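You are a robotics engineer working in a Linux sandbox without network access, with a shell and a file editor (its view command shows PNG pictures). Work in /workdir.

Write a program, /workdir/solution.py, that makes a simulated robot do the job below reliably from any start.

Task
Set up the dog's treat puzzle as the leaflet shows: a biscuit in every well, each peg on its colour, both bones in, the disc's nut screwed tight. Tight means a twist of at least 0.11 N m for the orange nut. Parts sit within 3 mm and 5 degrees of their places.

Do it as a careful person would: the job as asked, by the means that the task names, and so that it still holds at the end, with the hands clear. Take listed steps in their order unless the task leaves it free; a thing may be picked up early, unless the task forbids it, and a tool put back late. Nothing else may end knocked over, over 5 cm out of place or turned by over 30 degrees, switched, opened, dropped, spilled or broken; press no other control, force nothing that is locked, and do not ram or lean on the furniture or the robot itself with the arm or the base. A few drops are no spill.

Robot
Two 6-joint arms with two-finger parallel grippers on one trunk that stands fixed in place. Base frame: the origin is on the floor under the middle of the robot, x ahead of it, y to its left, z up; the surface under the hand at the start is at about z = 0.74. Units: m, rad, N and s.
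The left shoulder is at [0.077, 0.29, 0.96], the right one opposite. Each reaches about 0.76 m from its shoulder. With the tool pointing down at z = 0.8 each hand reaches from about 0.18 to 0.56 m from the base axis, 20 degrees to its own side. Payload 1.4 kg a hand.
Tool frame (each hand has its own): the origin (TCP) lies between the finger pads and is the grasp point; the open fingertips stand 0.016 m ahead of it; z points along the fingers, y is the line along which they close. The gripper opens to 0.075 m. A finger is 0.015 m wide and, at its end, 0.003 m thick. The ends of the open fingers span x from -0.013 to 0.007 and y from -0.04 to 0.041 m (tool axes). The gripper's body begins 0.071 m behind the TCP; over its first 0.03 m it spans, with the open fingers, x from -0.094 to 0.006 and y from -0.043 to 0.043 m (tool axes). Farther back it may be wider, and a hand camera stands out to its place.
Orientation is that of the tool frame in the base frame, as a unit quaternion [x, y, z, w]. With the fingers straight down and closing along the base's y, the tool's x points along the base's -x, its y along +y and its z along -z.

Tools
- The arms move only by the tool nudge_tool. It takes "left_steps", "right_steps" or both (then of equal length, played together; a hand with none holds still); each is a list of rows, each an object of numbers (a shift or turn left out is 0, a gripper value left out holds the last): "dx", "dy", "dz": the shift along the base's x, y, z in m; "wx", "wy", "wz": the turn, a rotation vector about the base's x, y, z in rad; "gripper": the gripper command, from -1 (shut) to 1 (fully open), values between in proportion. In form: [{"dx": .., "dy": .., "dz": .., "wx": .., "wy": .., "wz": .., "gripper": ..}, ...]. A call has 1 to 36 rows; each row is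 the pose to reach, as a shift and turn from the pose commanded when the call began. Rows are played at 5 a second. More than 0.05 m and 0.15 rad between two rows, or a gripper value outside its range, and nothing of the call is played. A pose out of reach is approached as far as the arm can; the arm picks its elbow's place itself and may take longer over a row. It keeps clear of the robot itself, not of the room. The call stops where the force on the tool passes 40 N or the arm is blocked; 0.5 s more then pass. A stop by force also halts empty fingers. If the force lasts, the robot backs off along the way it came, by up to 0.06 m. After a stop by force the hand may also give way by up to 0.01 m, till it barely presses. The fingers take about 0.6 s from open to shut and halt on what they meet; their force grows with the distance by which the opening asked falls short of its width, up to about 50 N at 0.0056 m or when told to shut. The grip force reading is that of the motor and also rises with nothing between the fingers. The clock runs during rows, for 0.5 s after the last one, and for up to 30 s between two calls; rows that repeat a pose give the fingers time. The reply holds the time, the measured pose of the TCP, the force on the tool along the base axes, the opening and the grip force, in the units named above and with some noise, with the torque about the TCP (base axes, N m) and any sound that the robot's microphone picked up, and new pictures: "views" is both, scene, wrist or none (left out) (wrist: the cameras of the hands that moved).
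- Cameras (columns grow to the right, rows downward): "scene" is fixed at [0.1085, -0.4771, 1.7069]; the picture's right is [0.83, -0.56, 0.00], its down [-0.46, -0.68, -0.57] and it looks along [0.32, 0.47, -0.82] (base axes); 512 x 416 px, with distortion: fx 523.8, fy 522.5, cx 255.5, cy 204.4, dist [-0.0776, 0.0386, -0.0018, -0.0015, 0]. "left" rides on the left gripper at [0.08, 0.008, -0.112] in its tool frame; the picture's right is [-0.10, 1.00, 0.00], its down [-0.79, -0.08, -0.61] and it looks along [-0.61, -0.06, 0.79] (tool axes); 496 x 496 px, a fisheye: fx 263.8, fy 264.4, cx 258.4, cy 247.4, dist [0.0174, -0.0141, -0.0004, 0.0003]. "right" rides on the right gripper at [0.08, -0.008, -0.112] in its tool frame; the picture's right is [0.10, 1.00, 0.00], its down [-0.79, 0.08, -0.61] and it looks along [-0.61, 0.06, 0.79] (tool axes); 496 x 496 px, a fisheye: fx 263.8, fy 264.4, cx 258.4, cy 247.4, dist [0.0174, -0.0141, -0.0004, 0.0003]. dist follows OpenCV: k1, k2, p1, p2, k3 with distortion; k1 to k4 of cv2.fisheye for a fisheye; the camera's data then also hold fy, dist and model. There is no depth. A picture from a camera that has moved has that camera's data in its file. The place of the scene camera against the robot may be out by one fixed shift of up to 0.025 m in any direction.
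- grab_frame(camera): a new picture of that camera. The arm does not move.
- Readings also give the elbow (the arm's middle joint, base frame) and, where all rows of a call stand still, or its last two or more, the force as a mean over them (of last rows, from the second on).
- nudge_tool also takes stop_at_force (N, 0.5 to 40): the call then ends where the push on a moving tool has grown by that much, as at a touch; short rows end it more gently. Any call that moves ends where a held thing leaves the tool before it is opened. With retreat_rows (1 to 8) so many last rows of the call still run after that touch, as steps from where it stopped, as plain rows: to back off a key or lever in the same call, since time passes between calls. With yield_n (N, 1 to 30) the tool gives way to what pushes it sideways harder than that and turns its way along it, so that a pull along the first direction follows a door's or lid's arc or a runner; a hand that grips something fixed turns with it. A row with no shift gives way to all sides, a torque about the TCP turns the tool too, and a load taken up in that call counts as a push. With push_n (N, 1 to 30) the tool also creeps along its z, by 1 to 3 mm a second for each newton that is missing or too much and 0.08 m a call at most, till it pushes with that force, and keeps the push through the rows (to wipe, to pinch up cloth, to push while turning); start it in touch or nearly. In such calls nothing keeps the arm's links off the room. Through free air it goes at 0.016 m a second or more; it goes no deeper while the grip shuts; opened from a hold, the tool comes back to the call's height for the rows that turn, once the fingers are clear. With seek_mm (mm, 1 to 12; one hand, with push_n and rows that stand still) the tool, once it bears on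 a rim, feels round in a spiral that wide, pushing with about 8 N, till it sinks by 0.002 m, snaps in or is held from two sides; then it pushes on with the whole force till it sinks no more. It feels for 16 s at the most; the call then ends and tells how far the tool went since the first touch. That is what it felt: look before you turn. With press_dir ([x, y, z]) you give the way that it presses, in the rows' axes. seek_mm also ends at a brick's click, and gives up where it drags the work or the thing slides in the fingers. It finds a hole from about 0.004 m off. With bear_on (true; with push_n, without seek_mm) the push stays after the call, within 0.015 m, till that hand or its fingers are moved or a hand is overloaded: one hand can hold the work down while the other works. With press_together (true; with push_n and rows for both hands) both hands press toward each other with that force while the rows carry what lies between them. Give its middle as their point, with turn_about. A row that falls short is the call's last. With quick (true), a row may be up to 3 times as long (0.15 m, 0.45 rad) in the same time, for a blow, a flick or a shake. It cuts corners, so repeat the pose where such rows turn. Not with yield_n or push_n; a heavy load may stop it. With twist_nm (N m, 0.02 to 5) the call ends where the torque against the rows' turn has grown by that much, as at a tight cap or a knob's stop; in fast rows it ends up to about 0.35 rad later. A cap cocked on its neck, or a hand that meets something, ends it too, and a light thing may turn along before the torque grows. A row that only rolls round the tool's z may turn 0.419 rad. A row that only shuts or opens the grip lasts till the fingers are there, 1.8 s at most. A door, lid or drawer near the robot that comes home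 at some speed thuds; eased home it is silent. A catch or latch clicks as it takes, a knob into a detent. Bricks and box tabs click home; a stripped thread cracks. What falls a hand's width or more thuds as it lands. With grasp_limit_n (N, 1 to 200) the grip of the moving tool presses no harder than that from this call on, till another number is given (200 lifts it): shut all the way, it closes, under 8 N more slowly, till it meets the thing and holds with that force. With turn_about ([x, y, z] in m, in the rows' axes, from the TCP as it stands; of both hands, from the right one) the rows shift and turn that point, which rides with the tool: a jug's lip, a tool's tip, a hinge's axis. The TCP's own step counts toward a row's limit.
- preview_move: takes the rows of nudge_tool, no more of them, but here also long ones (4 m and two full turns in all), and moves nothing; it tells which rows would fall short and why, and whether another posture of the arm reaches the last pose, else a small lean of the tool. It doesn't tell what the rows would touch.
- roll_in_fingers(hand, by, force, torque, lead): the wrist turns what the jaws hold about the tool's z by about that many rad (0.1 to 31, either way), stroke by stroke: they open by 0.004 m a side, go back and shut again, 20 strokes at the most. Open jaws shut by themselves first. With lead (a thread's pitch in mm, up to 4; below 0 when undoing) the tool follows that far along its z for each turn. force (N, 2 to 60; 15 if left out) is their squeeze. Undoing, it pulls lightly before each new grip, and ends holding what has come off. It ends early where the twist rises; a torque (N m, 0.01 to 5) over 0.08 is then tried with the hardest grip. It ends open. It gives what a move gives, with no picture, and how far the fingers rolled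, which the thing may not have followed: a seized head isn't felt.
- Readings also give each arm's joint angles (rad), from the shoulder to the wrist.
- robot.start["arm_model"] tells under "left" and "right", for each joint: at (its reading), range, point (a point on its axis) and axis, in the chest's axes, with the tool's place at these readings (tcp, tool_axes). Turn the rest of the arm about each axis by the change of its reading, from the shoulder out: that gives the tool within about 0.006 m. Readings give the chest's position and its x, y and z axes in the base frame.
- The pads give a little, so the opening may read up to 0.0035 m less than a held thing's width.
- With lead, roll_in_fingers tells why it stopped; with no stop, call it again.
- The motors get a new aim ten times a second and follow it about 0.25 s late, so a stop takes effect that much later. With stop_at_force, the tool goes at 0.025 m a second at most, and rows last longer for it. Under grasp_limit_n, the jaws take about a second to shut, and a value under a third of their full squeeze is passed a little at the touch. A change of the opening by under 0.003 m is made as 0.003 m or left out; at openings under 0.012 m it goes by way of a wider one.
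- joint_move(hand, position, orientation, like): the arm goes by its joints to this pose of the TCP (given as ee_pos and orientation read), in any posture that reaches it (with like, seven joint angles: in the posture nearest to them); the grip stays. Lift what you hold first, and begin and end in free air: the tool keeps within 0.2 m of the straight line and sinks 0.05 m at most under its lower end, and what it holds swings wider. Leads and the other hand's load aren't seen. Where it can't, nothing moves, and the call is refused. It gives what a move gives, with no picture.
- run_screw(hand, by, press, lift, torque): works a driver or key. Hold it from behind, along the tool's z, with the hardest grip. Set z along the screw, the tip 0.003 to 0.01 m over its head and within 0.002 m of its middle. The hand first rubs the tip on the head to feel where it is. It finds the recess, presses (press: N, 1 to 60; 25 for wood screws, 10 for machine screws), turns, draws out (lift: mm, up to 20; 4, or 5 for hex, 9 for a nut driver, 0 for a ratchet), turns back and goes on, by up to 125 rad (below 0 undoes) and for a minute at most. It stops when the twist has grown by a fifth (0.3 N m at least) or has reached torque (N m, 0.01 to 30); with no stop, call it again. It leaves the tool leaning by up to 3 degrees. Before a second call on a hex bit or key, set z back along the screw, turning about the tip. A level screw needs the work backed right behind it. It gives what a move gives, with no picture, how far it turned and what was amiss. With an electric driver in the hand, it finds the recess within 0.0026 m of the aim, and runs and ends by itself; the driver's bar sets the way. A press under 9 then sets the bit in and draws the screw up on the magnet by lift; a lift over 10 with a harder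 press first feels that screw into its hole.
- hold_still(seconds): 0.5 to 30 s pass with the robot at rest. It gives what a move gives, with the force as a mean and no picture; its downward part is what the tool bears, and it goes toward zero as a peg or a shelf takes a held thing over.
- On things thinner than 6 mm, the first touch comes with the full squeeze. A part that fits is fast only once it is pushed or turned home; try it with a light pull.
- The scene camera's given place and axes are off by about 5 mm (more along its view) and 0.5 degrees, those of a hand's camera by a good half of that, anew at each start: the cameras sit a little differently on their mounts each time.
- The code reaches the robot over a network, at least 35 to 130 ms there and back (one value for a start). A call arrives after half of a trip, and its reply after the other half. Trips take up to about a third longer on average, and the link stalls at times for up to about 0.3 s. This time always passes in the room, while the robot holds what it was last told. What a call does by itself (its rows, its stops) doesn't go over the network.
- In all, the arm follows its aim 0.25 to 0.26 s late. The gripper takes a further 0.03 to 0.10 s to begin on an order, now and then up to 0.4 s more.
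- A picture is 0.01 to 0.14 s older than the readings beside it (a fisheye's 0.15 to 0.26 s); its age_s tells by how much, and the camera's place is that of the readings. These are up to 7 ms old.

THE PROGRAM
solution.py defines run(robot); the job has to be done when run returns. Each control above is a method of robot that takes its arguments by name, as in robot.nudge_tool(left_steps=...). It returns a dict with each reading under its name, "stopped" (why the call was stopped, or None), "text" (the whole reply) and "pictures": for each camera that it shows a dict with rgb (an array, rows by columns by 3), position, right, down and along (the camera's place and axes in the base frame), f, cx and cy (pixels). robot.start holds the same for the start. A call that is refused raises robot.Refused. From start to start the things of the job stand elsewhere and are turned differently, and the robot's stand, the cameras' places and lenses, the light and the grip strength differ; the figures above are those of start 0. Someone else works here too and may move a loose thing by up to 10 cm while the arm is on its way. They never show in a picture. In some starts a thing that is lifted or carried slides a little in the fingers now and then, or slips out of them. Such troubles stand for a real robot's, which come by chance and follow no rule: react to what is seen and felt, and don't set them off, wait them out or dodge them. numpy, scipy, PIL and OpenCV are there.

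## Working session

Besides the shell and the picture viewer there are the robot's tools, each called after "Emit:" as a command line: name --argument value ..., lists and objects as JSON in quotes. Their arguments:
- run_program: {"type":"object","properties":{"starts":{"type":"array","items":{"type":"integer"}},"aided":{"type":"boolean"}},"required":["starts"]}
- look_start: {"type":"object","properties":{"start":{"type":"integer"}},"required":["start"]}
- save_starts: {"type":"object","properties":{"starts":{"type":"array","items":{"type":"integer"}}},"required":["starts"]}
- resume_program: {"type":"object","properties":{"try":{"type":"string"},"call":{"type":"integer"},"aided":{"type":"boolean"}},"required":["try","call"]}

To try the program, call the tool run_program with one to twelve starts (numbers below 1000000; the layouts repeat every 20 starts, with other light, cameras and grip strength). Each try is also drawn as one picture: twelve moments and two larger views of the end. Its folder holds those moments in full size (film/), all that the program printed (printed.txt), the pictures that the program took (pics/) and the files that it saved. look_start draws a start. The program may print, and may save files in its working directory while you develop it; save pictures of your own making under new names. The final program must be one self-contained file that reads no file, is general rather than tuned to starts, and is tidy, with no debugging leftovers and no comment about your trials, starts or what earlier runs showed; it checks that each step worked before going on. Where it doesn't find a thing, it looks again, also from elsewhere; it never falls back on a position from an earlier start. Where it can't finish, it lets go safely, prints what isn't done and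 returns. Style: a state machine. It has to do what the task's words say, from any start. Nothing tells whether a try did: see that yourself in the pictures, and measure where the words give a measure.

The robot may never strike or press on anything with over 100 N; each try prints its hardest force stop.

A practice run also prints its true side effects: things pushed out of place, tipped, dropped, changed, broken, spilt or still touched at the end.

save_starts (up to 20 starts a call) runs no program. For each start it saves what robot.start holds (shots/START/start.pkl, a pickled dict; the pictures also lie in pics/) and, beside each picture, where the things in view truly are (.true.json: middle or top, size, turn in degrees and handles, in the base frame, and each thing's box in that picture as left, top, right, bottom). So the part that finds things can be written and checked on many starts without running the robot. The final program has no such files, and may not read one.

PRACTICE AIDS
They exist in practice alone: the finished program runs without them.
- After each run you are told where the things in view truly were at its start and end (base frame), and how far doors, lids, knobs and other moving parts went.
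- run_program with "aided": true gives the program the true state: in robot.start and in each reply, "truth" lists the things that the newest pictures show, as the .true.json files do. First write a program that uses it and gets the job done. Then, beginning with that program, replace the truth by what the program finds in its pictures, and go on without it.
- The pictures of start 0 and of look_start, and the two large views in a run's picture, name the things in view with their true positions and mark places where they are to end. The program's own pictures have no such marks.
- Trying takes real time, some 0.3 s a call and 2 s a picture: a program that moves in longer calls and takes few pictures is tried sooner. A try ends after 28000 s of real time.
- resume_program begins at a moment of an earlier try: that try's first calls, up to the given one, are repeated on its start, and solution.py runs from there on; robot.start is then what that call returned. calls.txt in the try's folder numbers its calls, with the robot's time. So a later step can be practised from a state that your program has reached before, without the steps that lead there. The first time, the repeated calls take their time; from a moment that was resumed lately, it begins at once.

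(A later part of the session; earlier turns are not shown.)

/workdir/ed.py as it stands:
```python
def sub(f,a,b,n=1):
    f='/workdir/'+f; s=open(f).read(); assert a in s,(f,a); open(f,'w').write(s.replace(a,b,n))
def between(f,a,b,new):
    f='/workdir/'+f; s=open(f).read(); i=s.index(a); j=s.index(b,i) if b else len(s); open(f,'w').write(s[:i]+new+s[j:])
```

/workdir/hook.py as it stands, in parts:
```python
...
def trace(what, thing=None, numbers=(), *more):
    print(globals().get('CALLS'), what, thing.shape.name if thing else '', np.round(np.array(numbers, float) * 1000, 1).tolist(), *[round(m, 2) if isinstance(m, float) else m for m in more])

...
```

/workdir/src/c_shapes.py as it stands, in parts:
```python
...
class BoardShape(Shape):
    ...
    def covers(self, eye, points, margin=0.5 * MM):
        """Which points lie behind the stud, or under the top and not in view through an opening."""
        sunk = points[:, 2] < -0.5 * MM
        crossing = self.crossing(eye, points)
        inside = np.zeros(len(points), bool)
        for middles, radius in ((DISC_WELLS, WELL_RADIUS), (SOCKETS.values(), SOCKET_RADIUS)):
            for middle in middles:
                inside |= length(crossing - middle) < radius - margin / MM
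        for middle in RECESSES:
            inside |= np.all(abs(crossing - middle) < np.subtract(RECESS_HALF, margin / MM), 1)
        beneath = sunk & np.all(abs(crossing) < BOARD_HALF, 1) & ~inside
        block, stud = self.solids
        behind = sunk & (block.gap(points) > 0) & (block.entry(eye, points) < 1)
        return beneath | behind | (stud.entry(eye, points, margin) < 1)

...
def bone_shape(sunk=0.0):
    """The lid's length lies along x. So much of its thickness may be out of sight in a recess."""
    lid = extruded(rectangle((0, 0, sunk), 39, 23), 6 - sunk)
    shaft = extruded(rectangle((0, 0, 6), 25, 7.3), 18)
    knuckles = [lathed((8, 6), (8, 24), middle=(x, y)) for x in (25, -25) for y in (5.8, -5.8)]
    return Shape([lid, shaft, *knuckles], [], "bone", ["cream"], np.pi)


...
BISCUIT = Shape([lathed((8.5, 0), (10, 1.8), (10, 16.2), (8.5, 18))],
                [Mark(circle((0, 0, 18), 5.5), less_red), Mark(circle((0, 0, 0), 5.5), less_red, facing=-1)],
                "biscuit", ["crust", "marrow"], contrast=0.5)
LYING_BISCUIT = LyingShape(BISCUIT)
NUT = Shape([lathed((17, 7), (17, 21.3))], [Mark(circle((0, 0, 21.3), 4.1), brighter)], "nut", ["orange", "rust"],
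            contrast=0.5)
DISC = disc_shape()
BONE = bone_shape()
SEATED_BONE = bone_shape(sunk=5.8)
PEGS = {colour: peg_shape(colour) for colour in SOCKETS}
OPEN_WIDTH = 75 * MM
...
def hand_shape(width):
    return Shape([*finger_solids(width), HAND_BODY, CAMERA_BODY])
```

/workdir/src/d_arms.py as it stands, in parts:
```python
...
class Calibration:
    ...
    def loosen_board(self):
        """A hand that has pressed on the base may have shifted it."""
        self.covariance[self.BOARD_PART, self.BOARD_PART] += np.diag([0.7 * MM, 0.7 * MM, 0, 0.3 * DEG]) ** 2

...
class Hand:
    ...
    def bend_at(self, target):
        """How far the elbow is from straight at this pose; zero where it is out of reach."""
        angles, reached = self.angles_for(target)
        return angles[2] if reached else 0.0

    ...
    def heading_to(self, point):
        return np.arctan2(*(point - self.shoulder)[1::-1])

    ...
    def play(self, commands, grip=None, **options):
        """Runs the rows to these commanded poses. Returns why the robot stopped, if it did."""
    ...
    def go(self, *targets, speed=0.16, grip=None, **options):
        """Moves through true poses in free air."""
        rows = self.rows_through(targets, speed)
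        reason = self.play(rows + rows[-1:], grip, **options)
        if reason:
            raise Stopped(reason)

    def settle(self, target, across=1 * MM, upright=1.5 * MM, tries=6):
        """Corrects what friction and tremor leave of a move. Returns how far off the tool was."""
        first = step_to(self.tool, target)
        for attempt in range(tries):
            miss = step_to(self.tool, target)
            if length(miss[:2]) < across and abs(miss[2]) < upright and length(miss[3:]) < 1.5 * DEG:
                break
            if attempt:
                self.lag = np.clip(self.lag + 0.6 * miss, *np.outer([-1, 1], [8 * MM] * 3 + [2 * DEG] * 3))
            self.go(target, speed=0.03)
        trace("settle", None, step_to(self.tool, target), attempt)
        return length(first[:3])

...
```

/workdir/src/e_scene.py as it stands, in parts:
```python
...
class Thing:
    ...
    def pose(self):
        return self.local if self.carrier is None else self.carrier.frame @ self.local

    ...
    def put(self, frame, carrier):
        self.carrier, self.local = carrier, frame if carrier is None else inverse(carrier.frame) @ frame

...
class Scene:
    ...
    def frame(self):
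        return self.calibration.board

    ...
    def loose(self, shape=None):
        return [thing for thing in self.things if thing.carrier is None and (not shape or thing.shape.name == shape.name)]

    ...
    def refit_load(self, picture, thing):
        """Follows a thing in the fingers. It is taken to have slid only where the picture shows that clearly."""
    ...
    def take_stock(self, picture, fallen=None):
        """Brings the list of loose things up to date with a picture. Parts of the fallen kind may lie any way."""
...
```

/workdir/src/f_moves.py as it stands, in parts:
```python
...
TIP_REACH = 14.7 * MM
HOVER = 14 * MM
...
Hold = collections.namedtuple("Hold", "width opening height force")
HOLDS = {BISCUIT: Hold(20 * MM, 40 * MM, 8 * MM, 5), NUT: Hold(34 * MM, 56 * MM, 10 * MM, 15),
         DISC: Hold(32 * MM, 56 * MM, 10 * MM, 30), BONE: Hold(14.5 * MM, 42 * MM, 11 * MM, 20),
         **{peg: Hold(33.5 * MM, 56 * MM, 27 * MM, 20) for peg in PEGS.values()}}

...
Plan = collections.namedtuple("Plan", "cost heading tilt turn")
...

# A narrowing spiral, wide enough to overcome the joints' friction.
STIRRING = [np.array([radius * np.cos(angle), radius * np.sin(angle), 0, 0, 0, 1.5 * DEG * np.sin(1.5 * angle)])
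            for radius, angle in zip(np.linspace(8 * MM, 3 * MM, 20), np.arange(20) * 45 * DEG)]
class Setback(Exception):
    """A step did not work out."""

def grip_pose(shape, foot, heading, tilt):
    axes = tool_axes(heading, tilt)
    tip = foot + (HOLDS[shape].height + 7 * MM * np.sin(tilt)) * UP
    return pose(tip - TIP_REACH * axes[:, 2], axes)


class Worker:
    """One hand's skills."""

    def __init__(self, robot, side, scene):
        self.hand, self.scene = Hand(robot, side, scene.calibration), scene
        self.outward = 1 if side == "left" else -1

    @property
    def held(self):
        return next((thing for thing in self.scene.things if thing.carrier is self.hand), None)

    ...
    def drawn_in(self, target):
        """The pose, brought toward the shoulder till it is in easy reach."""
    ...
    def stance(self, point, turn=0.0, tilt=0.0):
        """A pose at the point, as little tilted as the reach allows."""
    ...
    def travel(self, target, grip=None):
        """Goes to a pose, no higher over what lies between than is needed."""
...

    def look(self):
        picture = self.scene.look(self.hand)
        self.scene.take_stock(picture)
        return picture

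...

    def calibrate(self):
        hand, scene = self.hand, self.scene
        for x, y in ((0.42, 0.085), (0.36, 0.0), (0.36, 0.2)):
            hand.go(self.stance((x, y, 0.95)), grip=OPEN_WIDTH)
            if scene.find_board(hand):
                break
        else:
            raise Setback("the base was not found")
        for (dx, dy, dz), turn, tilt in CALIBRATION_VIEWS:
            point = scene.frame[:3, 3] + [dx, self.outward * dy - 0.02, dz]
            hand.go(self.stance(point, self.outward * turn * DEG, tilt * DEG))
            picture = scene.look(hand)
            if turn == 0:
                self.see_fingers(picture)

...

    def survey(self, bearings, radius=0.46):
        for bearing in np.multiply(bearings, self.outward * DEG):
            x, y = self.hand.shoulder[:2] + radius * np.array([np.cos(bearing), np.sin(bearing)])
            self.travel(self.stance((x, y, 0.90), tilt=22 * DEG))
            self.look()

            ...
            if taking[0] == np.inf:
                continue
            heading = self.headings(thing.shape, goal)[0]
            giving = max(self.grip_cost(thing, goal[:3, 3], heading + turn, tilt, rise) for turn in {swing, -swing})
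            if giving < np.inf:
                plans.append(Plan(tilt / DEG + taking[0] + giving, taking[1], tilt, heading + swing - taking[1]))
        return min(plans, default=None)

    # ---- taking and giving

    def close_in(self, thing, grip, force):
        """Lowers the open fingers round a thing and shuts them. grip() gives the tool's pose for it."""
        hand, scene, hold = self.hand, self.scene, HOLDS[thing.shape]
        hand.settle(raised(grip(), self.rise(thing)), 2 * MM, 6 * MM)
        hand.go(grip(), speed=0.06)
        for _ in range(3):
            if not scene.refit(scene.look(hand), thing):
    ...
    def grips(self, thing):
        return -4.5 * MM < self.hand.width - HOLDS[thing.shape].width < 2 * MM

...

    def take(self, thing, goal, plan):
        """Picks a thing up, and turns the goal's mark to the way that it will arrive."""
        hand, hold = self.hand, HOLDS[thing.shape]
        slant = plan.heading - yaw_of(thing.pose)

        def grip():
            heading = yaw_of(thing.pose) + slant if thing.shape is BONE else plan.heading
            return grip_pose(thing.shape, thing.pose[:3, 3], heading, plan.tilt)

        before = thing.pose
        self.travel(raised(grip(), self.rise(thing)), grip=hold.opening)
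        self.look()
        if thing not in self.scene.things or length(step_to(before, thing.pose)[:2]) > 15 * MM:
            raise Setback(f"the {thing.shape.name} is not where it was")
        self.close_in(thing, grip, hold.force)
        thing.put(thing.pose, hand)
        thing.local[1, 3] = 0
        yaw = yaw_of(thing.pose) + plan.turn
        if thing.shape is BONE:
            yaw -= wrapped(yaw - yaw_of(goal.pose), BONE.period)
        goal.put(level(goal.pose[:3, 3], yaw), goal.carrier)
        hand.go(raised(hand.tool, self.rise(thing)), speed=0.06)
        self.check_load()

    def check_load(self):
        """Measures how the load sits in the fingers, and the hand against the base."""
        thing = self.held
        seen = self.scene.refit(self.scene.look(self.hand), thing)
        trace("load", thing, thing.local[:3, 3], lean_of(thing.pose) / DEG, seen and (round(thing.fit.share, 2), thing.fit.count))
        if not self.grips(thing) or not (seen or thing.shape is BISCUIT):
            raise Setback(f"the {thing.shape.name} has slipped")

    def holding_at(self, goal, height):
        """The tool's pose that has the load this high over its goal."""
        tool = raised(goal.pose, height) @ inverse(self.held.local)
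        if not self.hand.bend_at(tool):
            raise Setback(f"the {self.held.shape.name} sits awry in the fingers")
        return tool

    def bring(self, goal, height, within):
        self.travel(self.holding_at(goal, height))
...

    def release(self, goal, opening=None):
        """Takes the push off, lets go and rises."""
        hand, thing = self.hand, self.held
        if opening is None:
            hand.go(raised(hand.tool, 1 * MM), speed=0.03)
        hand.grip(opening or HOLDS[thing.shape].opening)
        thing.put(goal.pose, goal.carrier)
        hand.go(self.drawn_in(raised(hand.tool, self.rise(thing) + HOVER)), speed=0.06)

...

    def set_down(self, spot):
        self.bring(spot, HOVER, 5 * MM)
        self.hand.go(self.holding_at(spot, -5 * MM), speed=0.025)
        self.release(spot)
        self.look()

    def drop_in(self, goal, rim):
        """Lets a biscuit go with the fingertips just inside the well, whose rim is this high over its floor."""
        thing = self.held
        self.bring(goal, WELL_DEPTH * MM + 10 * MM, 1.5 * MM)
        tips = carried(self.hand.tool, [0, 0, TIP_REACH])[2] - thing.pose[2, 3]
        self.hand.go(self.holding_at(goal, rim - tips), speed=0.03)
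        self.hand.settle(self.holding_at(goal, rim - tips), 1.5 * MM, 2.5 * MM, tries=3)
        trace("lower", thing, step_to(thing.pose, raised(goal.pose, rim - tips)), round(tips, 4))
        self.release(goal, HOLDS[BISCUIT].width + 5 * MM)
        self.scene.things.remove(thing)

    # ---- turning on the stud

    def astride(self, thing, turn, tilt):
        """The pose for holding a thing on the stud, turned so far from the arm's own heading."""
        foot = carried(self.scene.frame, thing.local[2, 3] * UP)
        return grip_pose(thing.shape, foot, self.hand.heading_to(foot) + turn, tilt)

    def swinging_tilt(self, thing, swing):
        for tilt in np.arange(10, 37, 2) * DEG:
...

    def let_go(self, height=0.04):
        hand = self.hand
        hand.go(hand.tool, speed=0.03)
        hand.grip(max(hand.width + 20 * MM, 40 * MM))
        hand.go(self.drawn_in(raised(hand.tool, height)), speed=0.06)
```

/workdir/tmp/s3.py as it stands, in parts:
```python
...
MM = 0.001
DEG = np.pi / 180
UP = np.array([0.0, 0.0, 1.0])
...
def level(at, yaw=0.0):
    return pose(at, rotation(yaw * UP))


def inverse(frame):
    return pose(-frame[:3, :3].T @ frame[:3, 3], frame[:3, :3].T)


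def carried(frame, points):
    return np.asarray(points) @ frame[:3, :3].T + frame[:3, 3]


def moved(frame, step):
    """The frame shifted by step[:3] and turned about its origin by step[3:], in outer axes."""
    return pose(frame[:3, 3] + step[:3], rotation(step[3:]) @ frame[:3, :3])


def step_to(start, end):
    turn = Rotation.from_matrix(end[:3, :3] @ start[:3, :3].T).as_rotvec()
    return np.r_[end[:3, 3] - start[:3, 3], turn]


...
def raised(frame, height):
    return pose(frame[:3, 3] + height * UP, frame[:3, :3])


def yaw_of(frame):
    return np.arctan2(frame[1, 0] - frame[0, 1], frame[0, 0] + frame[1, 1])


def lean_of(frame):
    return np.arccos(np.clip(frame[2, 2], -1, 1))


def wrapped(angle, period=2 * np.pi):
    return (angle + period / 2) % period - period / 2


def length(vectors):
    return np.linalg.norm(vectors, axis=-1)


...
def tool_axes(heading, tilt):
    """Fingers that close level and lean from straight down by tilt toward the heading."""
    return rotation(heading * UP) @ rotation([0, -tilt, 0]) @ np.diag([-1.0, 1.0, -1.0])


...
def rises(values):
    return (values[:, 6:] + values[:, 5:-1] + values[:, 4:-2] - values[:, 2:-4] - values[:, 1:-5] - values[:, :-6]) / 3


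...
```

View /workdir/tmp/a.png

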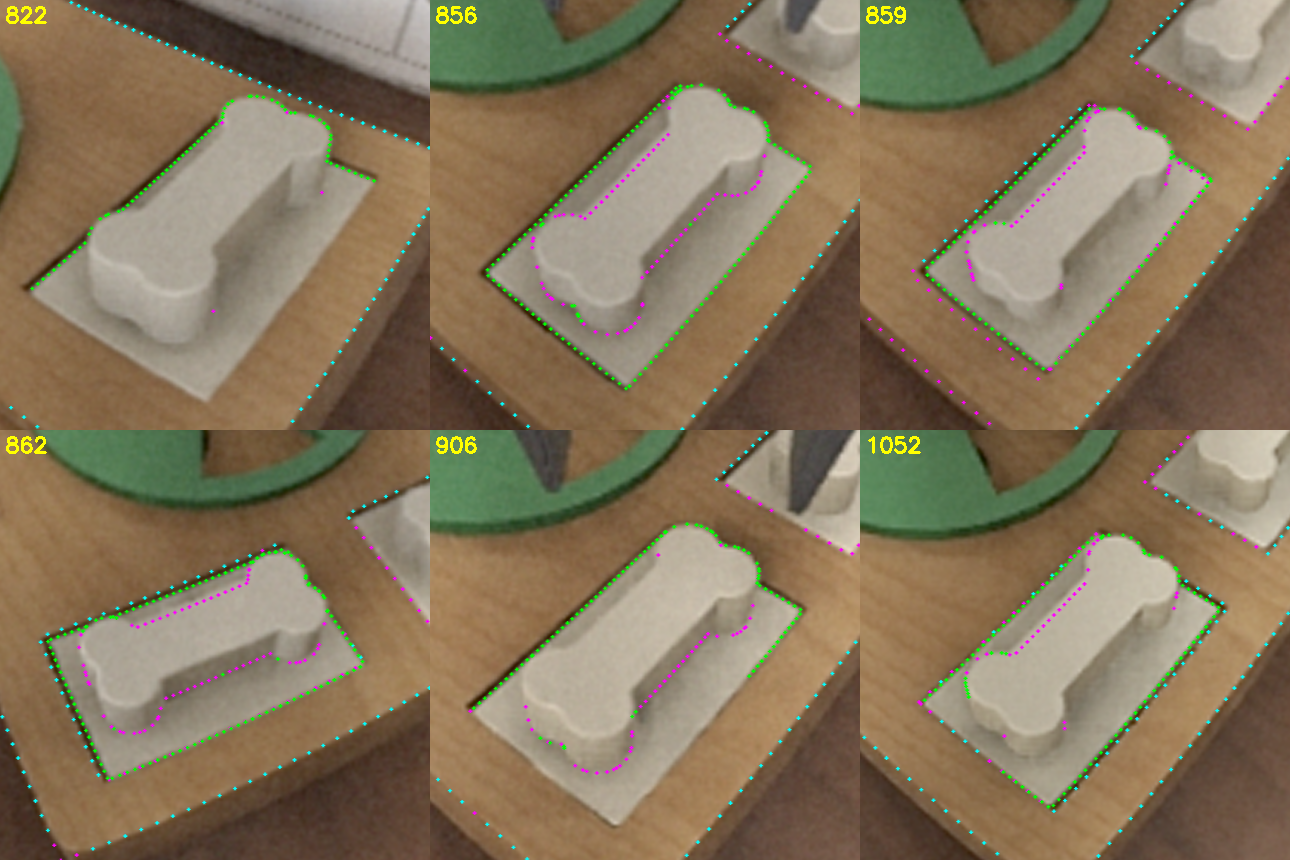

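```bash
cd /workdir && python3 - <<'E'
from ed import *
sub('src/c_shapes.py','bone_shape(sunk=5.8)','bone_shape(sunk=5.6)')
sub('src/c_shapes.py','sunk = points[:, 2] < -0.5 * MM','sunk = points[:, 2] < -1.5 * MM')

# ---- moves
sub('src/f_moves.py','''HOLDS = {BISCUIT: Hold(20 * MM, 40 * MM, 8 * MM, 5), NUT: Hold(34 * MM, 56 * MM, 10 * MM, 15),
         DISC: Hold(32 * MM, 56 * MM, 10 * MM, 30), BONE: Hold(14.5 * MM, 42 * MM, 11 * MM, 20),
''','''HOLDS = {BISCUIT: Hold(20 * MM, 40 * MM, 8 * MM, 5), LYING_BISCUIT: Hold(20 * MM, 40 * MM, 4 * MM, 5),
         NUT: Hold(34 * MM, 56 * MM, 10 * MM, 15), DISC: Hold(32 * MM, 56 * MM, 10 * MM, 30),
         BONE: Hold(14.5 * MM, 42 * MM, 11 * MM, 20),
''')
between('src/f_moves.py','def grip_pose(','class Worker','''def grip_pose(shape, frame, heading, tilt):
    """The tool's pose for holding a thing that has this pose. It leans as the thing does."""
    axes = tool_axes(heading - yaw_of(frame), tilt)
    tip = (HOLDS[shape].height + 7 * MM * np.sin(tilt)) * UP
    return frame @ pose(tip - TIP_REACH * axes[:, 2], axes)


''')
between('src/f_moves.py','    def look(self):','    def calibrate(self):','''    def look(self, fallen=None):
        picture = self.scene.look(self.hand)
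        self.scene.take_stock(picture, fallen)
        return picture

    def views_of(self, point, views=CLOSE_VIEWS):
        """Pictures of a place, each from somewhere else, for as long as they are asked for."""
        top = np.r_[point[:2], self.scene.frame[2, 3]]
        for rise, turn, tilt in views:
            self.travel(self.stance(top + rise * UP, turn * DEG, tilt * DEG))
            yield self.scene.look(self.hand)

''')
sub('src/f_moves.py','''# A narrowing spiral''','''# Views of a place: the tool's height over the base's top, its turn and tilt.
CLOSE_VIEWS = [(0.085, 0, 0), (0.13, 0, 0), (0.11, 25, 0), (0.11, -25, 0)]
SEARCHING_VIEWS = [(0.12, 0, 10), (0.10, 50, 15), (0.10, -50, 15)]

# A narrowing spiral''')
between('src/f_moves.py','    def survey(self','    # ---- taking and giving','''    def survey(self, bearing, radius, turn=0, fallen=None):
        """Looks at the table in this direction from the shoulder."""
        bearing = self.outward * bearing * DEG
        x, y = self.hand.shoulder[:2] + radius * np.array([np.cos(bearing), np.sin(bearing)])
        self.travel(self.stance((x, y, 0.90), turn * DEG, 22 * DEG), grip=OPEN_WIDTH)
        return self.look(fallen)

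    # ---- planning

    def grip_cost(self, thing, frame, heading, tilt, rise):
        """How awkward it is to hold the thing at this pose and to rise from there."""
        tool = grip_pose(thing.shape, frame, heading, tilt)
        bend = min(self.hand.bend_at(tool), self.hand.bend_at(raised(tool, rise)) + 0.05)
        if bend < 0.65:
            return np.inf
        return 60 * max(0.85 - bend, 0) + 0.05 * abs(wrapped(heading - self.hand.heading_to(frame[:3, 3]))) / DEG

    def taking_cost(self, thing, heading, tilt):
        cost = self.grip_cost(thing, thing.pose, heading, tilt, self.rise(thing))
        if cost == np.inf:
            return cost
        tool = grip_pose(thing.shape, thing.pose, heading, tilt)
        room = self.scene.room(hand_shape(HOLDS[thing.shape].opening), tool, but=thing)
        return cost + 3 * max(8 - room / MM, 0) if room > 1 * MM else np.inf

    def headings(self, shape, frame):
        """A bone is held across its shaft, a lying biscuit by its ends or sides, the other parts any way round."""
        bearing = self.hand.heading_to(frame[:3, 3])
        turns = {BONE: [0], LYING_BISCUIT: [0, 90]}.get(shape)
        if turns:
            return [bearing + wrapped(yaw_of(frame) + turn * DEG - bearing, np.pi) for turn in turns]
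        return bearing + np.array([0, 20, -20, 40, -40, 60, -60, 80, -80]) * DEG

    def plan(self, thing, goal, rise, swing=0.0):
        """The easiest way for this hand to bring a thing to the goal, or None."""
        heading = self.headings(BONE, goal)[0] if thing.shape is BONE else self.hand.heading_to(goal[:3, 3])
        plans = []
        for tilt in np.arange(10, 37, 2) * DEG:
            if plans and min(plans).cost < tilt / DEG:
                break
            giving = max(self.grip_cost(thing, goal, heading + turn, tilt, rise) for turn in {swing, -swing})
            if giving < np.inf:
                taking, way = min((self.taking_cost(thing, way, tilt), way) for way in self.headings(thing.shape, thing.pose))
                if taking < np.inf:
                    plans.append(Plan(tilt / DEG + taking + giving, way, tilt, heading + swing - way))
        return min(plans, default=None)

''')
between('src/f_moves.py','    def take(self','    def release(self','''    def take(self, thing, goal, plan):
        """Picks a thing up, and turns the goal's mark to the way that it will arrive."""
        hand, shape, planned = self.hand, thing.shape, thing.pose
        period = {BONE: np.pi, LYING_BISCUIT: np.pi}.get(shape)

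        def grip():
            turn = wrapped(yaw_of(thing.pose) - yaw_of(planned), period) if period else 0
            return grip_pose(shape, thing.pose, plan.heading + turn, plan.tilt)

        self.travel(raised(grip(), self.rise(thing)), grip=HOLDS[shape].opening)
        self.look()
        near = [other for other in self.scene.loose(shape)
                if other.shape is shape and length(step_to(planned, other.pose)[:2]) < 18 * MM]
        if not near:
            raise Setback(f"the {shape.name} is not where it was")
        thing = near[0]
        self.close_in(thing, grip, HOLDS[shape].force)
        thing.put(thing.pose, hand)
        thing.put(moved(thing.pose, np.r_[-carried(thing.local, shape.middle)[1] * hand.tool[:3, 1], 0, 0, 0]), hand)
        yaw = yaw_of(thing.pose) + plan.turn
        if shape is BONE:
            yaw -= wrapped(yaw - yaw_of(goal.pose), period)
        goal.put(level(goal.pose[:3, 3], yaw), goal.carrier)
        hand.go(raised(hand.tool, self.rise(thing)), speed=0.06)
        self.check_load()

    def check_load(self):
        """Measures how the load sits in the fingers, and the hand against the base."""
        thing, picture = self.held, self.scene.look(self.hand)
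        if not self.grips(thing):
            raise Setback(f"the {thing.shape.name} has slipped")
        self.scene.refit_load(picture, thing)
        trace("load", thing, thing.local[:3, 3], lean_of(thing.pose) / DEG)

    def holding_at(self, goal, height):
        """The tool's pose that has the load this high over its goal."""
        tool = raised(goal.pose, height) @ inverse(self.held.local)
        if not self.hand.bend_at(tool):
            raise Setback(f"the {self.held.shape.name} sits awry in the fingers")
        return tool

    def height_over(self, goal):
        return step_to(goal.pose, self.held.pose)[2]

    def bring(self, goal, rim, within):
        """Brings the load to just over a rim. A miss is corrected on a new descent, where the friction is the same."""
        hand = self.hand
        self.travel(self.holding_at(goal, rim + HOVER))
        self.check_load()
        hand.settle(self.holding_at(goal, rim + HOVER), 2 * MM, 3 * MM, tries=4)
        for attempt in range(5):
            if attempt:
                hand.go(self.holding_at(goal, rim + HOVER), speed=0.05)
            hand.go(self.holding_at(goal, rim + 4 * MM), speed=0.03)
            self.check_load()
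            miss = step_to(hand.tool, self.holding_at(goal, rim + 4 * MM))
            trace("bring", self.held, miss, (1000 * hand.lag[:3]).round(1))
            if length(miss[:2]) < within and length(miss[3:]) < 1.5 * DEG:
                hand.correct(miss * [0, 0, 1, 0, 0, 0])
                break
            hand.correct(miss)

    def sink(self, goal):
        """Lowers the load into its seat with a light push, stirring it where it catches. Returns whether it is in."""
        hand, thing = self.hand, self.held
        for attempt in range(3):
            if attempt:
                aim = self.holding_at(goal, self.height_over(goal) - 5 * MM)
                hand.go(*[moved(aim, step) for step in STIRRING], aim, speed=0.035)
            height = np.inf
            while 1.5 * MM < self.height_over(goal) < height - 6 * MM or height == np.inf:
                height = self.height_over(goal)
                hand.go(self.holding_at(goal, max(height - 16 * MM, -6 * MM)), speed=0.025)
            self.scene.calibration.loosen_board()
            self.check_load()
            trace("sink", thing, step_to(thing.pose, goal.pose), hand.force.tolist())
            if self.height_over(goal) < 1.5 * MM and lean_of(thing.pose) < 3 * DEG:
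                return True
        return False

''')
between('src/f_moves.py','    def set_down(self','    # ---- turning on the stud','''    def set_down(self, spot):
        self.travel(self.holding_at(spot, HOVER))
        self.check_load()
        self.hand.go(self.holding_at(spot, -7 * MM), speed=0.025)
        self.release(spot)
        self.look()

    def drop_in(self, goal, rim):
        """Lets a biscuit go with the fingertips just inside the well, whose rim is this high over its floor."""
        hand, thing = self.hand, self.held
        self.bring(goal, rim + 2 * MM, 2 * MM)
        tips = carried(hand.tool, [0, 0, TIP_REACH])[2] - thing.pose[2, 3]
        hand.go(self.holding_at(goal, rim - tips), speed=0.03)
        hand.settle(self.holding_at(goal, rim - tips), 2.5 * MM, 3 * MM, tries=3)
        trace("lower", thing, step_to(thing.pose, raised(goal.pose, rim - tips)), round(tips, 4))
        self.release(goal, HOLDS[thing.shape].width + 5 * MM)
        self.scene.things.remove(thing)

''')
sub('src/f_moves.py','''        foot = carried(self.scene.frame, thing.local[2, 3] * UP)
        return grip_pose(thing.shape, foot, self.hand.heading_to(foot) + turn, tilt)''','''        foot = carried(self.scene.frame, thing.local[2, 3] * UP)
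        return grip_pose(thing.shape, pose(foot), self.hand.heading_to(foot) + turn, tilt)''')
between('src/f_moves.py','    def let_go(self',None,'''    def let_go(self, height=0.04):
        """Takes the strain off, opens and rises."""
        hand = self.hand
        hand.play([hand.reading] * 2)
        hand.grip(min(max(hand.width + 20 * MM, 40 * MM), OPEN_WIDTH))
        hand.go(self.drawn_in(raised(hand.tool, height)), speed=0.06)
''')
sub('src/d_arms.py','''            if attempt:
                self.lag = np.clip(self.lag + 0.6 * miss, *np.outer([-1, 1], [8 * MM] * 3 + [2 * DEG] * 3))
''','''            if attempt:
                self.correct(0.6 * miss)
''')
sub('src/d_arms.py','''    def settle(self''','''    def correct(self, miss):
        """From now on the commands lead their targets by so much more."""
        self.lag = np.clip(self.lag + miss, *np.outer([-1, 1], [8 * MM] * 3 + [2 * DEG] * 3))

    def settle(self''')
E
grep -n "def play" -A16 src/d_arms.py | head -5
```

```text
239:    def play(self, commands, grip=None, **options):
240-        """Runs the rows to these commanded poses. Returns why the robot stopped, if it did."""
241-        for first in range(0, len(commands), 36):
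242-            rows = [dict(zip(("dx", "dy", "dz", "wx", "wy", "wz"), step_to(self.command, command).tolist()))
243-                    for command in commands[first:first + 36]]
```

```bash
cd /workdir && ls && wc -l src/* && cat mk.sh && cat src/a_geometry.py src/b_vision.py
```

```text
bak
cam.py
dev.py
ds.py
ed.py
edge.py
errm.py
errm2.py
fing.py
fr.py
fr2.py
fr3.py
geo1.py
geo2.py
hook.py
kin.py
lg.py
mk.sh
ov.py
pics
pics.py
replay.py
rp.py
runs
shots
show.py
shp.py
snap.py
solution.py
src
start0
t1.py
t10.py
t11.py
t12.py
t13.py
t14.py
t15.py
t16.py
t17.py
t18.py
t2.py
t3.py
t4.py
t5.py
t6.py
t7.py
t8.py
t9.py
tmp
trace.txt
u1.py
u10.py
u11.py
u2.py
u3.py
u4.py
u5.py
u6.py
u7.py
u8.py
u9.py
vp.py
vw.py
x1.py
x2.py
x3.py
  180 src/a_geometry.py
  221 src/b_vision.py
  142 src/c_shapes.py
  303 src/d_arms.py
  299 src/e_scene.py
  393 src/f_moves.py
  243 src/g_job.py
 1781 total
#!/bin/bash
# mk.sh [experiment file]: builds solution.py with the logging hook
cd /workdir; cat src/*.py $1 hook.py > solution.py; python3 -c "exec(open('solution.py').read())"
import collections
import copy
import enum
import functools

import cv2
import numpy as np
from scipy.linalg import block_diag
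from scipy.spatial import ConvexHull
from scipy.spatial.transform import Rotation

MM = 0.001
DEG = np.pi / 180
UP = np.array([0.0, 0.0, 1.0])


# ---------------------------------------------------------------- poses (4 x 4 matrices)

def pose(at=(0, 0, 0), axes=None):
    matrix = np.eye(4)
    matrix[:3, 3] = at
    if axes is not None:
        matrix[:3, :3] = axes
    return matrix


def rotation(vector):
    return Rotation.from_rotvec(vector).as_matrix()


def squared(axes):
    """The rotation nearest to three rounded axes, given as rows."""
    return Rotation.from_matrix(np.transpose(axes)).as_matrix()


def level(at, yaw=0.0):
    return pose(at, rotation(yaw * UP))


def inverse(frame):
    return pose(-frame[:3, :3].T @ frame[:3, 3], frame[:3, :3].T)


def carried(frame, points):
    return np.asarray(points) @ frame[:3, :3].T + frame[:3, 3]


def moved(frame, step):
    """The frame shifted by step[:3] and turned about its origin by step[3:], in outer axes."""
    return pose(frame[:3, 3] + step[:3], rotation(step[3:]) @ frame[:3, :3])


def step_to(start, end):
    turn = Rotation.from_matrix(end[:3, :3] @ start[:3, :3].T).as_rotvec()
    return np.r_[end[:3, 3] - start[:3, 3], turn]


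def rigid(axes, lever):
    """How a point at the lever's end shifts and turns with shifts along and turns about the axes."""
    return np.block([[axes, np.cross(axes.T, lever).T], [np.zeros((3, 3)), axes]])


def raised(frame, height):
    return pose(frame[:3, 3] + height * UP, frame[:3, :3])


def yaw_of(frame):
    return np.arctan2(frame[1, 0] - frame[0, 1], frame[0, 0] + frame[1, 1])


def lean_of(frame):
    return np.arccos(np.clip(frame[2, 2], -1, 1))


def wrapped(angle, period=2 * np.pi):
    return (angle + period / 2) % period - period / 2


def length(vectors):
    return np.linalg.norm(vectors, axis=-1)


def unit(vectors):
    return vectors / (length(vectors)[..., None] + 1e-12)


def heading_of(tool):
    return np.arctan2(-tool[0, 1], tool[1, 1])


def tool_axes(heading, tilt):
    """Fingers that close level and lean from straight down by tilt toward the heading."""
    return rotation(heading * UP) @ rotation([0, -tilt, 0]) @ np.diag([-1.0, 1.0, -1.0])


# ---------------------------------------------------------------- shapes

def circle(middle, radius, count=36):
    angles = np.arange(count) * 2 * np.pi / count
    return np.add(middle, radius * np.stack([np.cos(angles), np.sin(angles), 0 * angles], -1))


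def rectangle(middle, half_x, half_y):
    return np.add(middle, np.array([[1, -1, 0], [1, 1, 0], [-1, 1, 0], [-1, -1, 0]]) * [half_x, half_y, 0])


def dotted(starts, ends, spacing):
    """Evenly spaced points on the line segments, with the index of each one's segment."""
    spans = length(ends - starts)
    totals = np.cumsum(spans)
    marks = np.arange(spacing / 2, totals[-1], spacing)
    index = np.searchsorted(totals, marks)
    back = (totals[index] - marks) / spans[index]
    return ends[index] + back[:, None] * (starts - ends)[index], index


class Solid:
    """A convex body."""

    def __init__(self, *point_sets):
        self.points = np.vstack(point_sets)
        hull = ConvexHull(self.points)
        self.planes, face = np.unique(hull.equations.round(7), axis=0, return_inverse=True)
        edges = [(*np.delete(hull.simplices[i], k), face[i], face[j])
                 for i, neighbours in enumerate(hull.neighbors) for k, j in enumerate(neighbours)
                 if face[i] < face[j]]
        self.edges = np.array(edges)

    def outline(self, eye, spacing):
        """Points of the silhouette seen from the eye, with its direction and outward normal there."""
        faces_eye = self.planes[:, :3] @ eye + self.planes[:, 3] > 0
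        edges = self.edges[faces_eye[self.edges[:, 2]] != faces_eye[self.edges[:, 3]]]
        if not len(edges):
            return np.zeros((3, 0, 3))
        starts, ends = self.points[edges[:, 0]], self.points[edges[:, 1]]
        points, index = dotted(starts, ends, spacing)
        along = unit(ends - starts)[index]
        outward = unit(np.cross(along, points - eye))
        outward *= np.sign(np.sum(outward * (points - self.points.mean(0)), 1))[:, None]
        return np.array([points, along, outward])

    def entry(self, eye, points, grown=0.0):
        """Where each ray from the eye enters the body, as a share of the way to its point."""
        gap = self.planes[:, :3] @ eye + self.planes[:, 3] - grown
        rate = (points - eye) @ self.planes[:, :3].T
        share = -gap / np.where(abs(rate) < 1e-12, 1e-12, rate)
        enters = np.where(rate < 0, share, 0).max(1)
        leaves = np.where(rate >= 0, share, np.inf).min(1)
        return np.where(enters < leaves, enters, np.inf)

    def gap(self, points):
        """About how far the points are outside the body; below zero inside."""
        return (points @ self.planes[:, :3].T + self.planes[:, 3]).max(1)


def lathed(*profile, middle=(0, 0)):
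    """The convex body of revolution through the (radius, height) pairs, given in mm."""
    return Solid(*[circle((*middle, height), radius) * MM for radius, height in profile])


def extruded(outline, height):
    return Solid(outline * MM, (outline + height * UP) * MM)


class Mark:
    """A closed line on a level face, anticlockwise from above, across which the cue rises outward."""

    def __init__(self, corners, cue, facing=1, wall=0):
        self.starts = np.asarray(corners) * MM
        self.ends = np.roll(self.starts, -1, 0)
        self.cue, self.facing, self.wall = cue, facing, wall * MM

    def outline(self, eye, spacing):
        if self.facing * unit(eye - self.starts.mean(0))[2] < 0.2:
            return np.zeros((3, 0, 3))
        points, index = dotted(self.starts, self.ends, spacing)
        along = unit(self.ends - self.starts)[index]
        outward = np.cross(along, UP)
        wall_shows = np.sum(outward * (eye - points), 1) < 0
        return np.array([points - np.outer(wall_shows, self.facing * self.wall * UP), along, outward])


# ---------------------------------------------------------------- colours

WOOD = np.array([152.0, 111.0, 67.0])

# Each surface's log(red / green) and log(green / blue), and how far they stray, with the camera balanced on the wood.
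COLOURS = {"red": (1.08, 0.15, 0.28, 0.22), "yellow": (0.28, 1.3, 0.17, 0.55), "blue": (-0.43, -0.47, 0.25, 0.25),
           "green": (-0.46, 0.48, 0.25, 0.25), "orange": (0.64, 0.85, 0.17, 0.3), "crust": (0.38, 0.58, 0.15, 0.17),
           "marrow": (0.7, 0.22, 0.15, 0.18), "rust": (0.57, 0.4, 0.1, 0.15), "cream": (0.06, 0.15, 0.09, 0.09)}


def tint_of(rgb):
    return np.log((rgb[..., :2] + 6) / (rgb[..., 1:] + 6))


def unlike(rgb, *colours):
    """How far pixels are from the nearest of these colours; 1 is the edge of what may still be it."""
    tint = tint_of(rgb)
    return np.min([length((tint - COLOURS[colour][:2]) / COLOURS[colour][2:]) for colour in colours], 0)


def brighter(rgb):
    return np.log(rgb.mean(-1) + 10)


def darker(rgb):
    return -brighter(rgb)


def leaving(colour):
    return lambda rgb: 0.3 * np.minimum(unlike(rgb, colour), 3)


def rises(values):
    return (values[:, 6:] + values[:, 5:-1] + values[:, 4:-2] - values[:, 2:-4] - values[:, 1:-5] - values[:, :-6]) / 3


def entering(colour):
    return lambda rgb: -leaving(colour)(rgb)


def less_red(rgb):
    return tint_of(rgb) @ [-1, 1]


# ---------------------------------------------------------------- pictures

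class Picture:
    """A hand camera's picture, with the camera's pose and the fingers that block its view."""

    def __init__(self, data, camera, gains=1.0, fingers=()):
        self.rgb = (data["rgb"] * gains).astype(np.float32)
        self.focal = np.array([data["f"], data["fy"]])
        self.centre = np.array([data["cx"], data["cy"]])
        self.lens = np.r_[np.asarray(data["dist"])[::-1], 1]
        self.camera = camera
        self.fingers = fingers

    def pixels(self, points):
        """Where points in the camera's frame appear."""
        radius = length(points[..., :2]) + 1e-12
        angle = np.arctan2(radius, points[..., 2])
        scale = angle * np.polyval(self.lens, angle ** 2) / radius
        return points[..., :2] * scale[..., None] * self.focal + self.centre

    def rays(self, pixels):
        """The pixels' directions in the robot's frame."""
        offset = (pixels - self.centre) / self.focal
        angle = bent = length(offset) + 1e-12
        for _ in range(4):
            angle = bent / np.polyval(self.lens, angle ** 2)
        rays = np.concatenate([offset * (np.sin(angle) / bent)[..., None], np.cos(angle)[..., None]], -1)
        return rays @ self.camera[:3, :3].T

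    def on_plane(self, pixels, height):
        rays = self.rays(pixels)
        return self.camera[:3, 3] + rays * ((height - self.camera[2, 3]) / np.minimum(rays[..., 2:], -1e-3))

    def colours(self, pixels):
        grid = pixels.astype(np.float32).reshape(len(pixels), -1, 2)
        found = cv2.remap(self.rgb, grid[..., 0], grid[..., 1], cv2.INTER_LINEAR, borderMode=cv2.BORDER_REPLICATE)
        return found.reshape(*pixels.shape[:-1], 3)

    def shows(self, points):
        """Which points in the camera's frame lie within the picture and clear of the hand."""
        pixels = self.pixels(points)
        clear = np.all((pixels > 5) & (pixels < np.array(self.rgb.shape[1::-1]) - 6), -1)
        clear &= length(pixels - self.centre) < 1.05 * self.focal[0]
        for frame, solid in self.fingers:
            clear &= solid.entry(frame[:3, 3], carried(frame, points), 1 * MM) > 1
        return clear

    def edges(self, pixels, normals, cue, reach, contrast):
        """How far along each normal the best edge lies, and how strong it is.

        An edge is a rise of the cue; with contrast, a change of brightness either way counts too.
        """
        offsets = np.arange(-reach - 3, reach + 3.1, 0.5)
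        lines = pixels[:, None] + offsets[:, None] * normals[:, None]
        aside = 0.8 * normals[:, None, ::-1] * [1, -1]
        profile = sum(self.colours(lines + k * aside) for k in (-1, 0, 1)) / 3
        rise = rises(cue(profile))
        rise += contrast * abs(rises(brighter(profile)))
        rise, offsets = rise[:, 3:-3], offsets[6:-6]
        best = np.argmax(rise * (1 - 0.4 * (offsets / reach) ** 2), 1)
        rows = np.arange(len(pixels))
        window = profile[rows[:, None], best[:, None] + np.arange(13)]
        change = unit(window[:, 9:12].mean(1) - window[:, 1:4].mean(1))
        slope = np.maximum(np.einsum("nsc,nc->ns", np.diff(window, axis=1), change), 0)
        places = np.arange(12) * 0.5 - 2.75
        shift = np.zeros(len(pixels))
        for _ in range(4):
            weight = slope * np.exp(-0.5 * ((places - shift[:, None]) / 1.2) ** 2)
            shift = weight @ places / (weight.sum(1) + 1e-9)
        return offsets[best] + shift, rise[rows, best]


class Shape:
    """A thing's convex pieces, colours and markings, in a frame at the middle of its foot.

    The period is the turn about z after which it looks the same; zero for a round thing.
    Contrast is for things whose colour may not stand out from the wood.
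    """

    def __init__(self, solids, marks=(), name="", colours=(), period=0.0, contrast=0.0):
        self.solids, self.marks, self.name, self.colours = solids, marks, name, colours
        self.period, self.contrast = period, contrast
        self.points = np.vstack([solid.points for solid in solids])
        self.middle = (self.points.min(0) + self.points.max(0)) / 2
        self.height = self.points[:, 2].max()
        self.radius = length(self.points[:, :2]).max()
        self.extent = length(self.points - self.middle).max()

    def gap(self, points):
        return min(solid.gap(points).min() for solid in self.solids)

    def gap_to(self, other, frame):
        """About how far off another shape is, whose pose is given in this one's frame."""
        apart = length(carried(frame, other.middle) - self.middle) - self.extent - other.extent
        if apart > 30 * MM:
            return apart
        return min(self.gap(carried(frame, other.points)), other.gap(carried(inverse(frame), self.points)))

    def lines(self, eye, spacing):
        """The lines that should show from the eye: points, directions and outward normals, and a cue."""
        for solid in self.solids:
            line = solid.outline(eye, spacing)
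            free = np.ones(line.shape[1], bool)
            for other in self.solids:
                if other is not solid:
                    free &= np.isinf(other.entry(eye, line[0], -0.1 * MM))
            yield line[:, free], leaving(self.colours[0])
        for mark in self.marks:
            line = mark.outline(eye, spacing)
            free = np.ones(line.shape[1], bool)
            for solid in self.solids[1:]:
                free &= solid.entry(eye, line[0], -0.3 * MM) > 1
            yield line[:, free], mark.cue


class Fit:
    """A shape matched to the edges of a picture, beginning at a guess.

    The spread says how far the guess may be off: shifts along and turns about the given axes.
    hidden(eye, points) tells which points in the robot's frame other things cover.
    """

    def __init__(self, picture, shape, guess, spread, reaches=(5, 3, 2), hidden=None, axes=np.eye(3)):
        self.picture, self.shape, self.hidden = picture, shape, hidden
        self.pose, self.swell = guess, 0.0
        self.share, self.count, self.information = 0.0, 0, np.zeros((6, 6))
        axes = block_diag(axes, axes, 1)
        stiffness = axes / np.r_[spread, 0.15] ** 2 @ axes.T
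        for reach in reaches:
            points, normals, targets, strong = self.measure(reach)
            if strong.sum() < 8:
                self.share = 0.0
                return
            weights = strong / (0.3 + 0.12 * reach) ** 2
            for _ in range(4):
                misses, slopes = self.misses(points, normals, targets)
                robust = weights / (1 + (misses / (0.22 * reach)) ** 2)
                normal = slopes.T * robust @ slopes
                pull = slopes.T * robust @ misses + stiffness @ np.r_[step_to(guess, self.pose), self.swell]
                step = -np.linalg.solve(normal + stiffness, pull)
                self.pose, self.swell = moved(self.pose, step[:6]), self.swell + step[6]
        self.good = strong & (abs(misses) < 0.8)
        self.count = int(self.good.sum())
        self.share = self.count / len(points)
        self.points = points
        self.information = normal[:6, :6] - np.outer(normal[6, :6], normal[6, :6]) / (normal + stiffness)[6, 6]

    def measure(self, reach):
        picture = self.picture
        to_camera = inverse(picture.camera) @ self.pose
        eye = inverse(to_camera)[:3, 3]
        found = [(np.zeros((0, 3)), np.zeros((0, 2)), np.zeros((0, 2)), np.zeros(0, bool))]
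        for line, cue in self.shape.lines(eye, 2.5 * length(eye - self.shape.middle) / picture.focal[0]):
            visible = picture.shows(carried(to_camera, line[0]))
            if self.hidden is not None:
                visible &= ~self.hidden(picture.camera[:3, 3], carried(self.pose, line[0]))
            if visible.any():
                points, along, outward = line[:, visible]
                pixels, ahead, aside = (picture.pixels(carried(to_camera, points + 0.1 * MM * way))
                                        for way in (0, along, outward))
                normals = unit((ahead - pixels)[:, ::-1] * [1, -1])
                normals *= np.sign(np.sum(normals * (aside - pixels), 1))[:, None]
                offsets, strengths = picture.edges(pixels, normals, cue, reach, self.shape.contrast * (reach <= 4))
                found.append((points, normals, pixels + offsets[:, None] * normals, strengths > 0.08))
        return map(np.concatenate, zip(*found))

    def misses(self, points, normals, targets):
        """Each edge's distance in pixels, and its change with the pose and the swell of all outlines."""
        placed = carried(self.pose, points)
        nudged = placed + 1e-6 * np.vstack([np.zeros(3), np.eye(3)])[:, None]
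        pixels = self.picture.pixels(carried(inverse(self.picture.camera), nudged))
        misses = np.sum((pixels - targets) * normals, -1)
        by_shift = (misses[1:] - misses[0]).T / 1e-6
        by_turn = np.cross(placed - self.pose[:3, 3], by_shift)
        return misses[0] + self.swell, np.c_[by_shift, by_turn, np.ones(len(points))]
```

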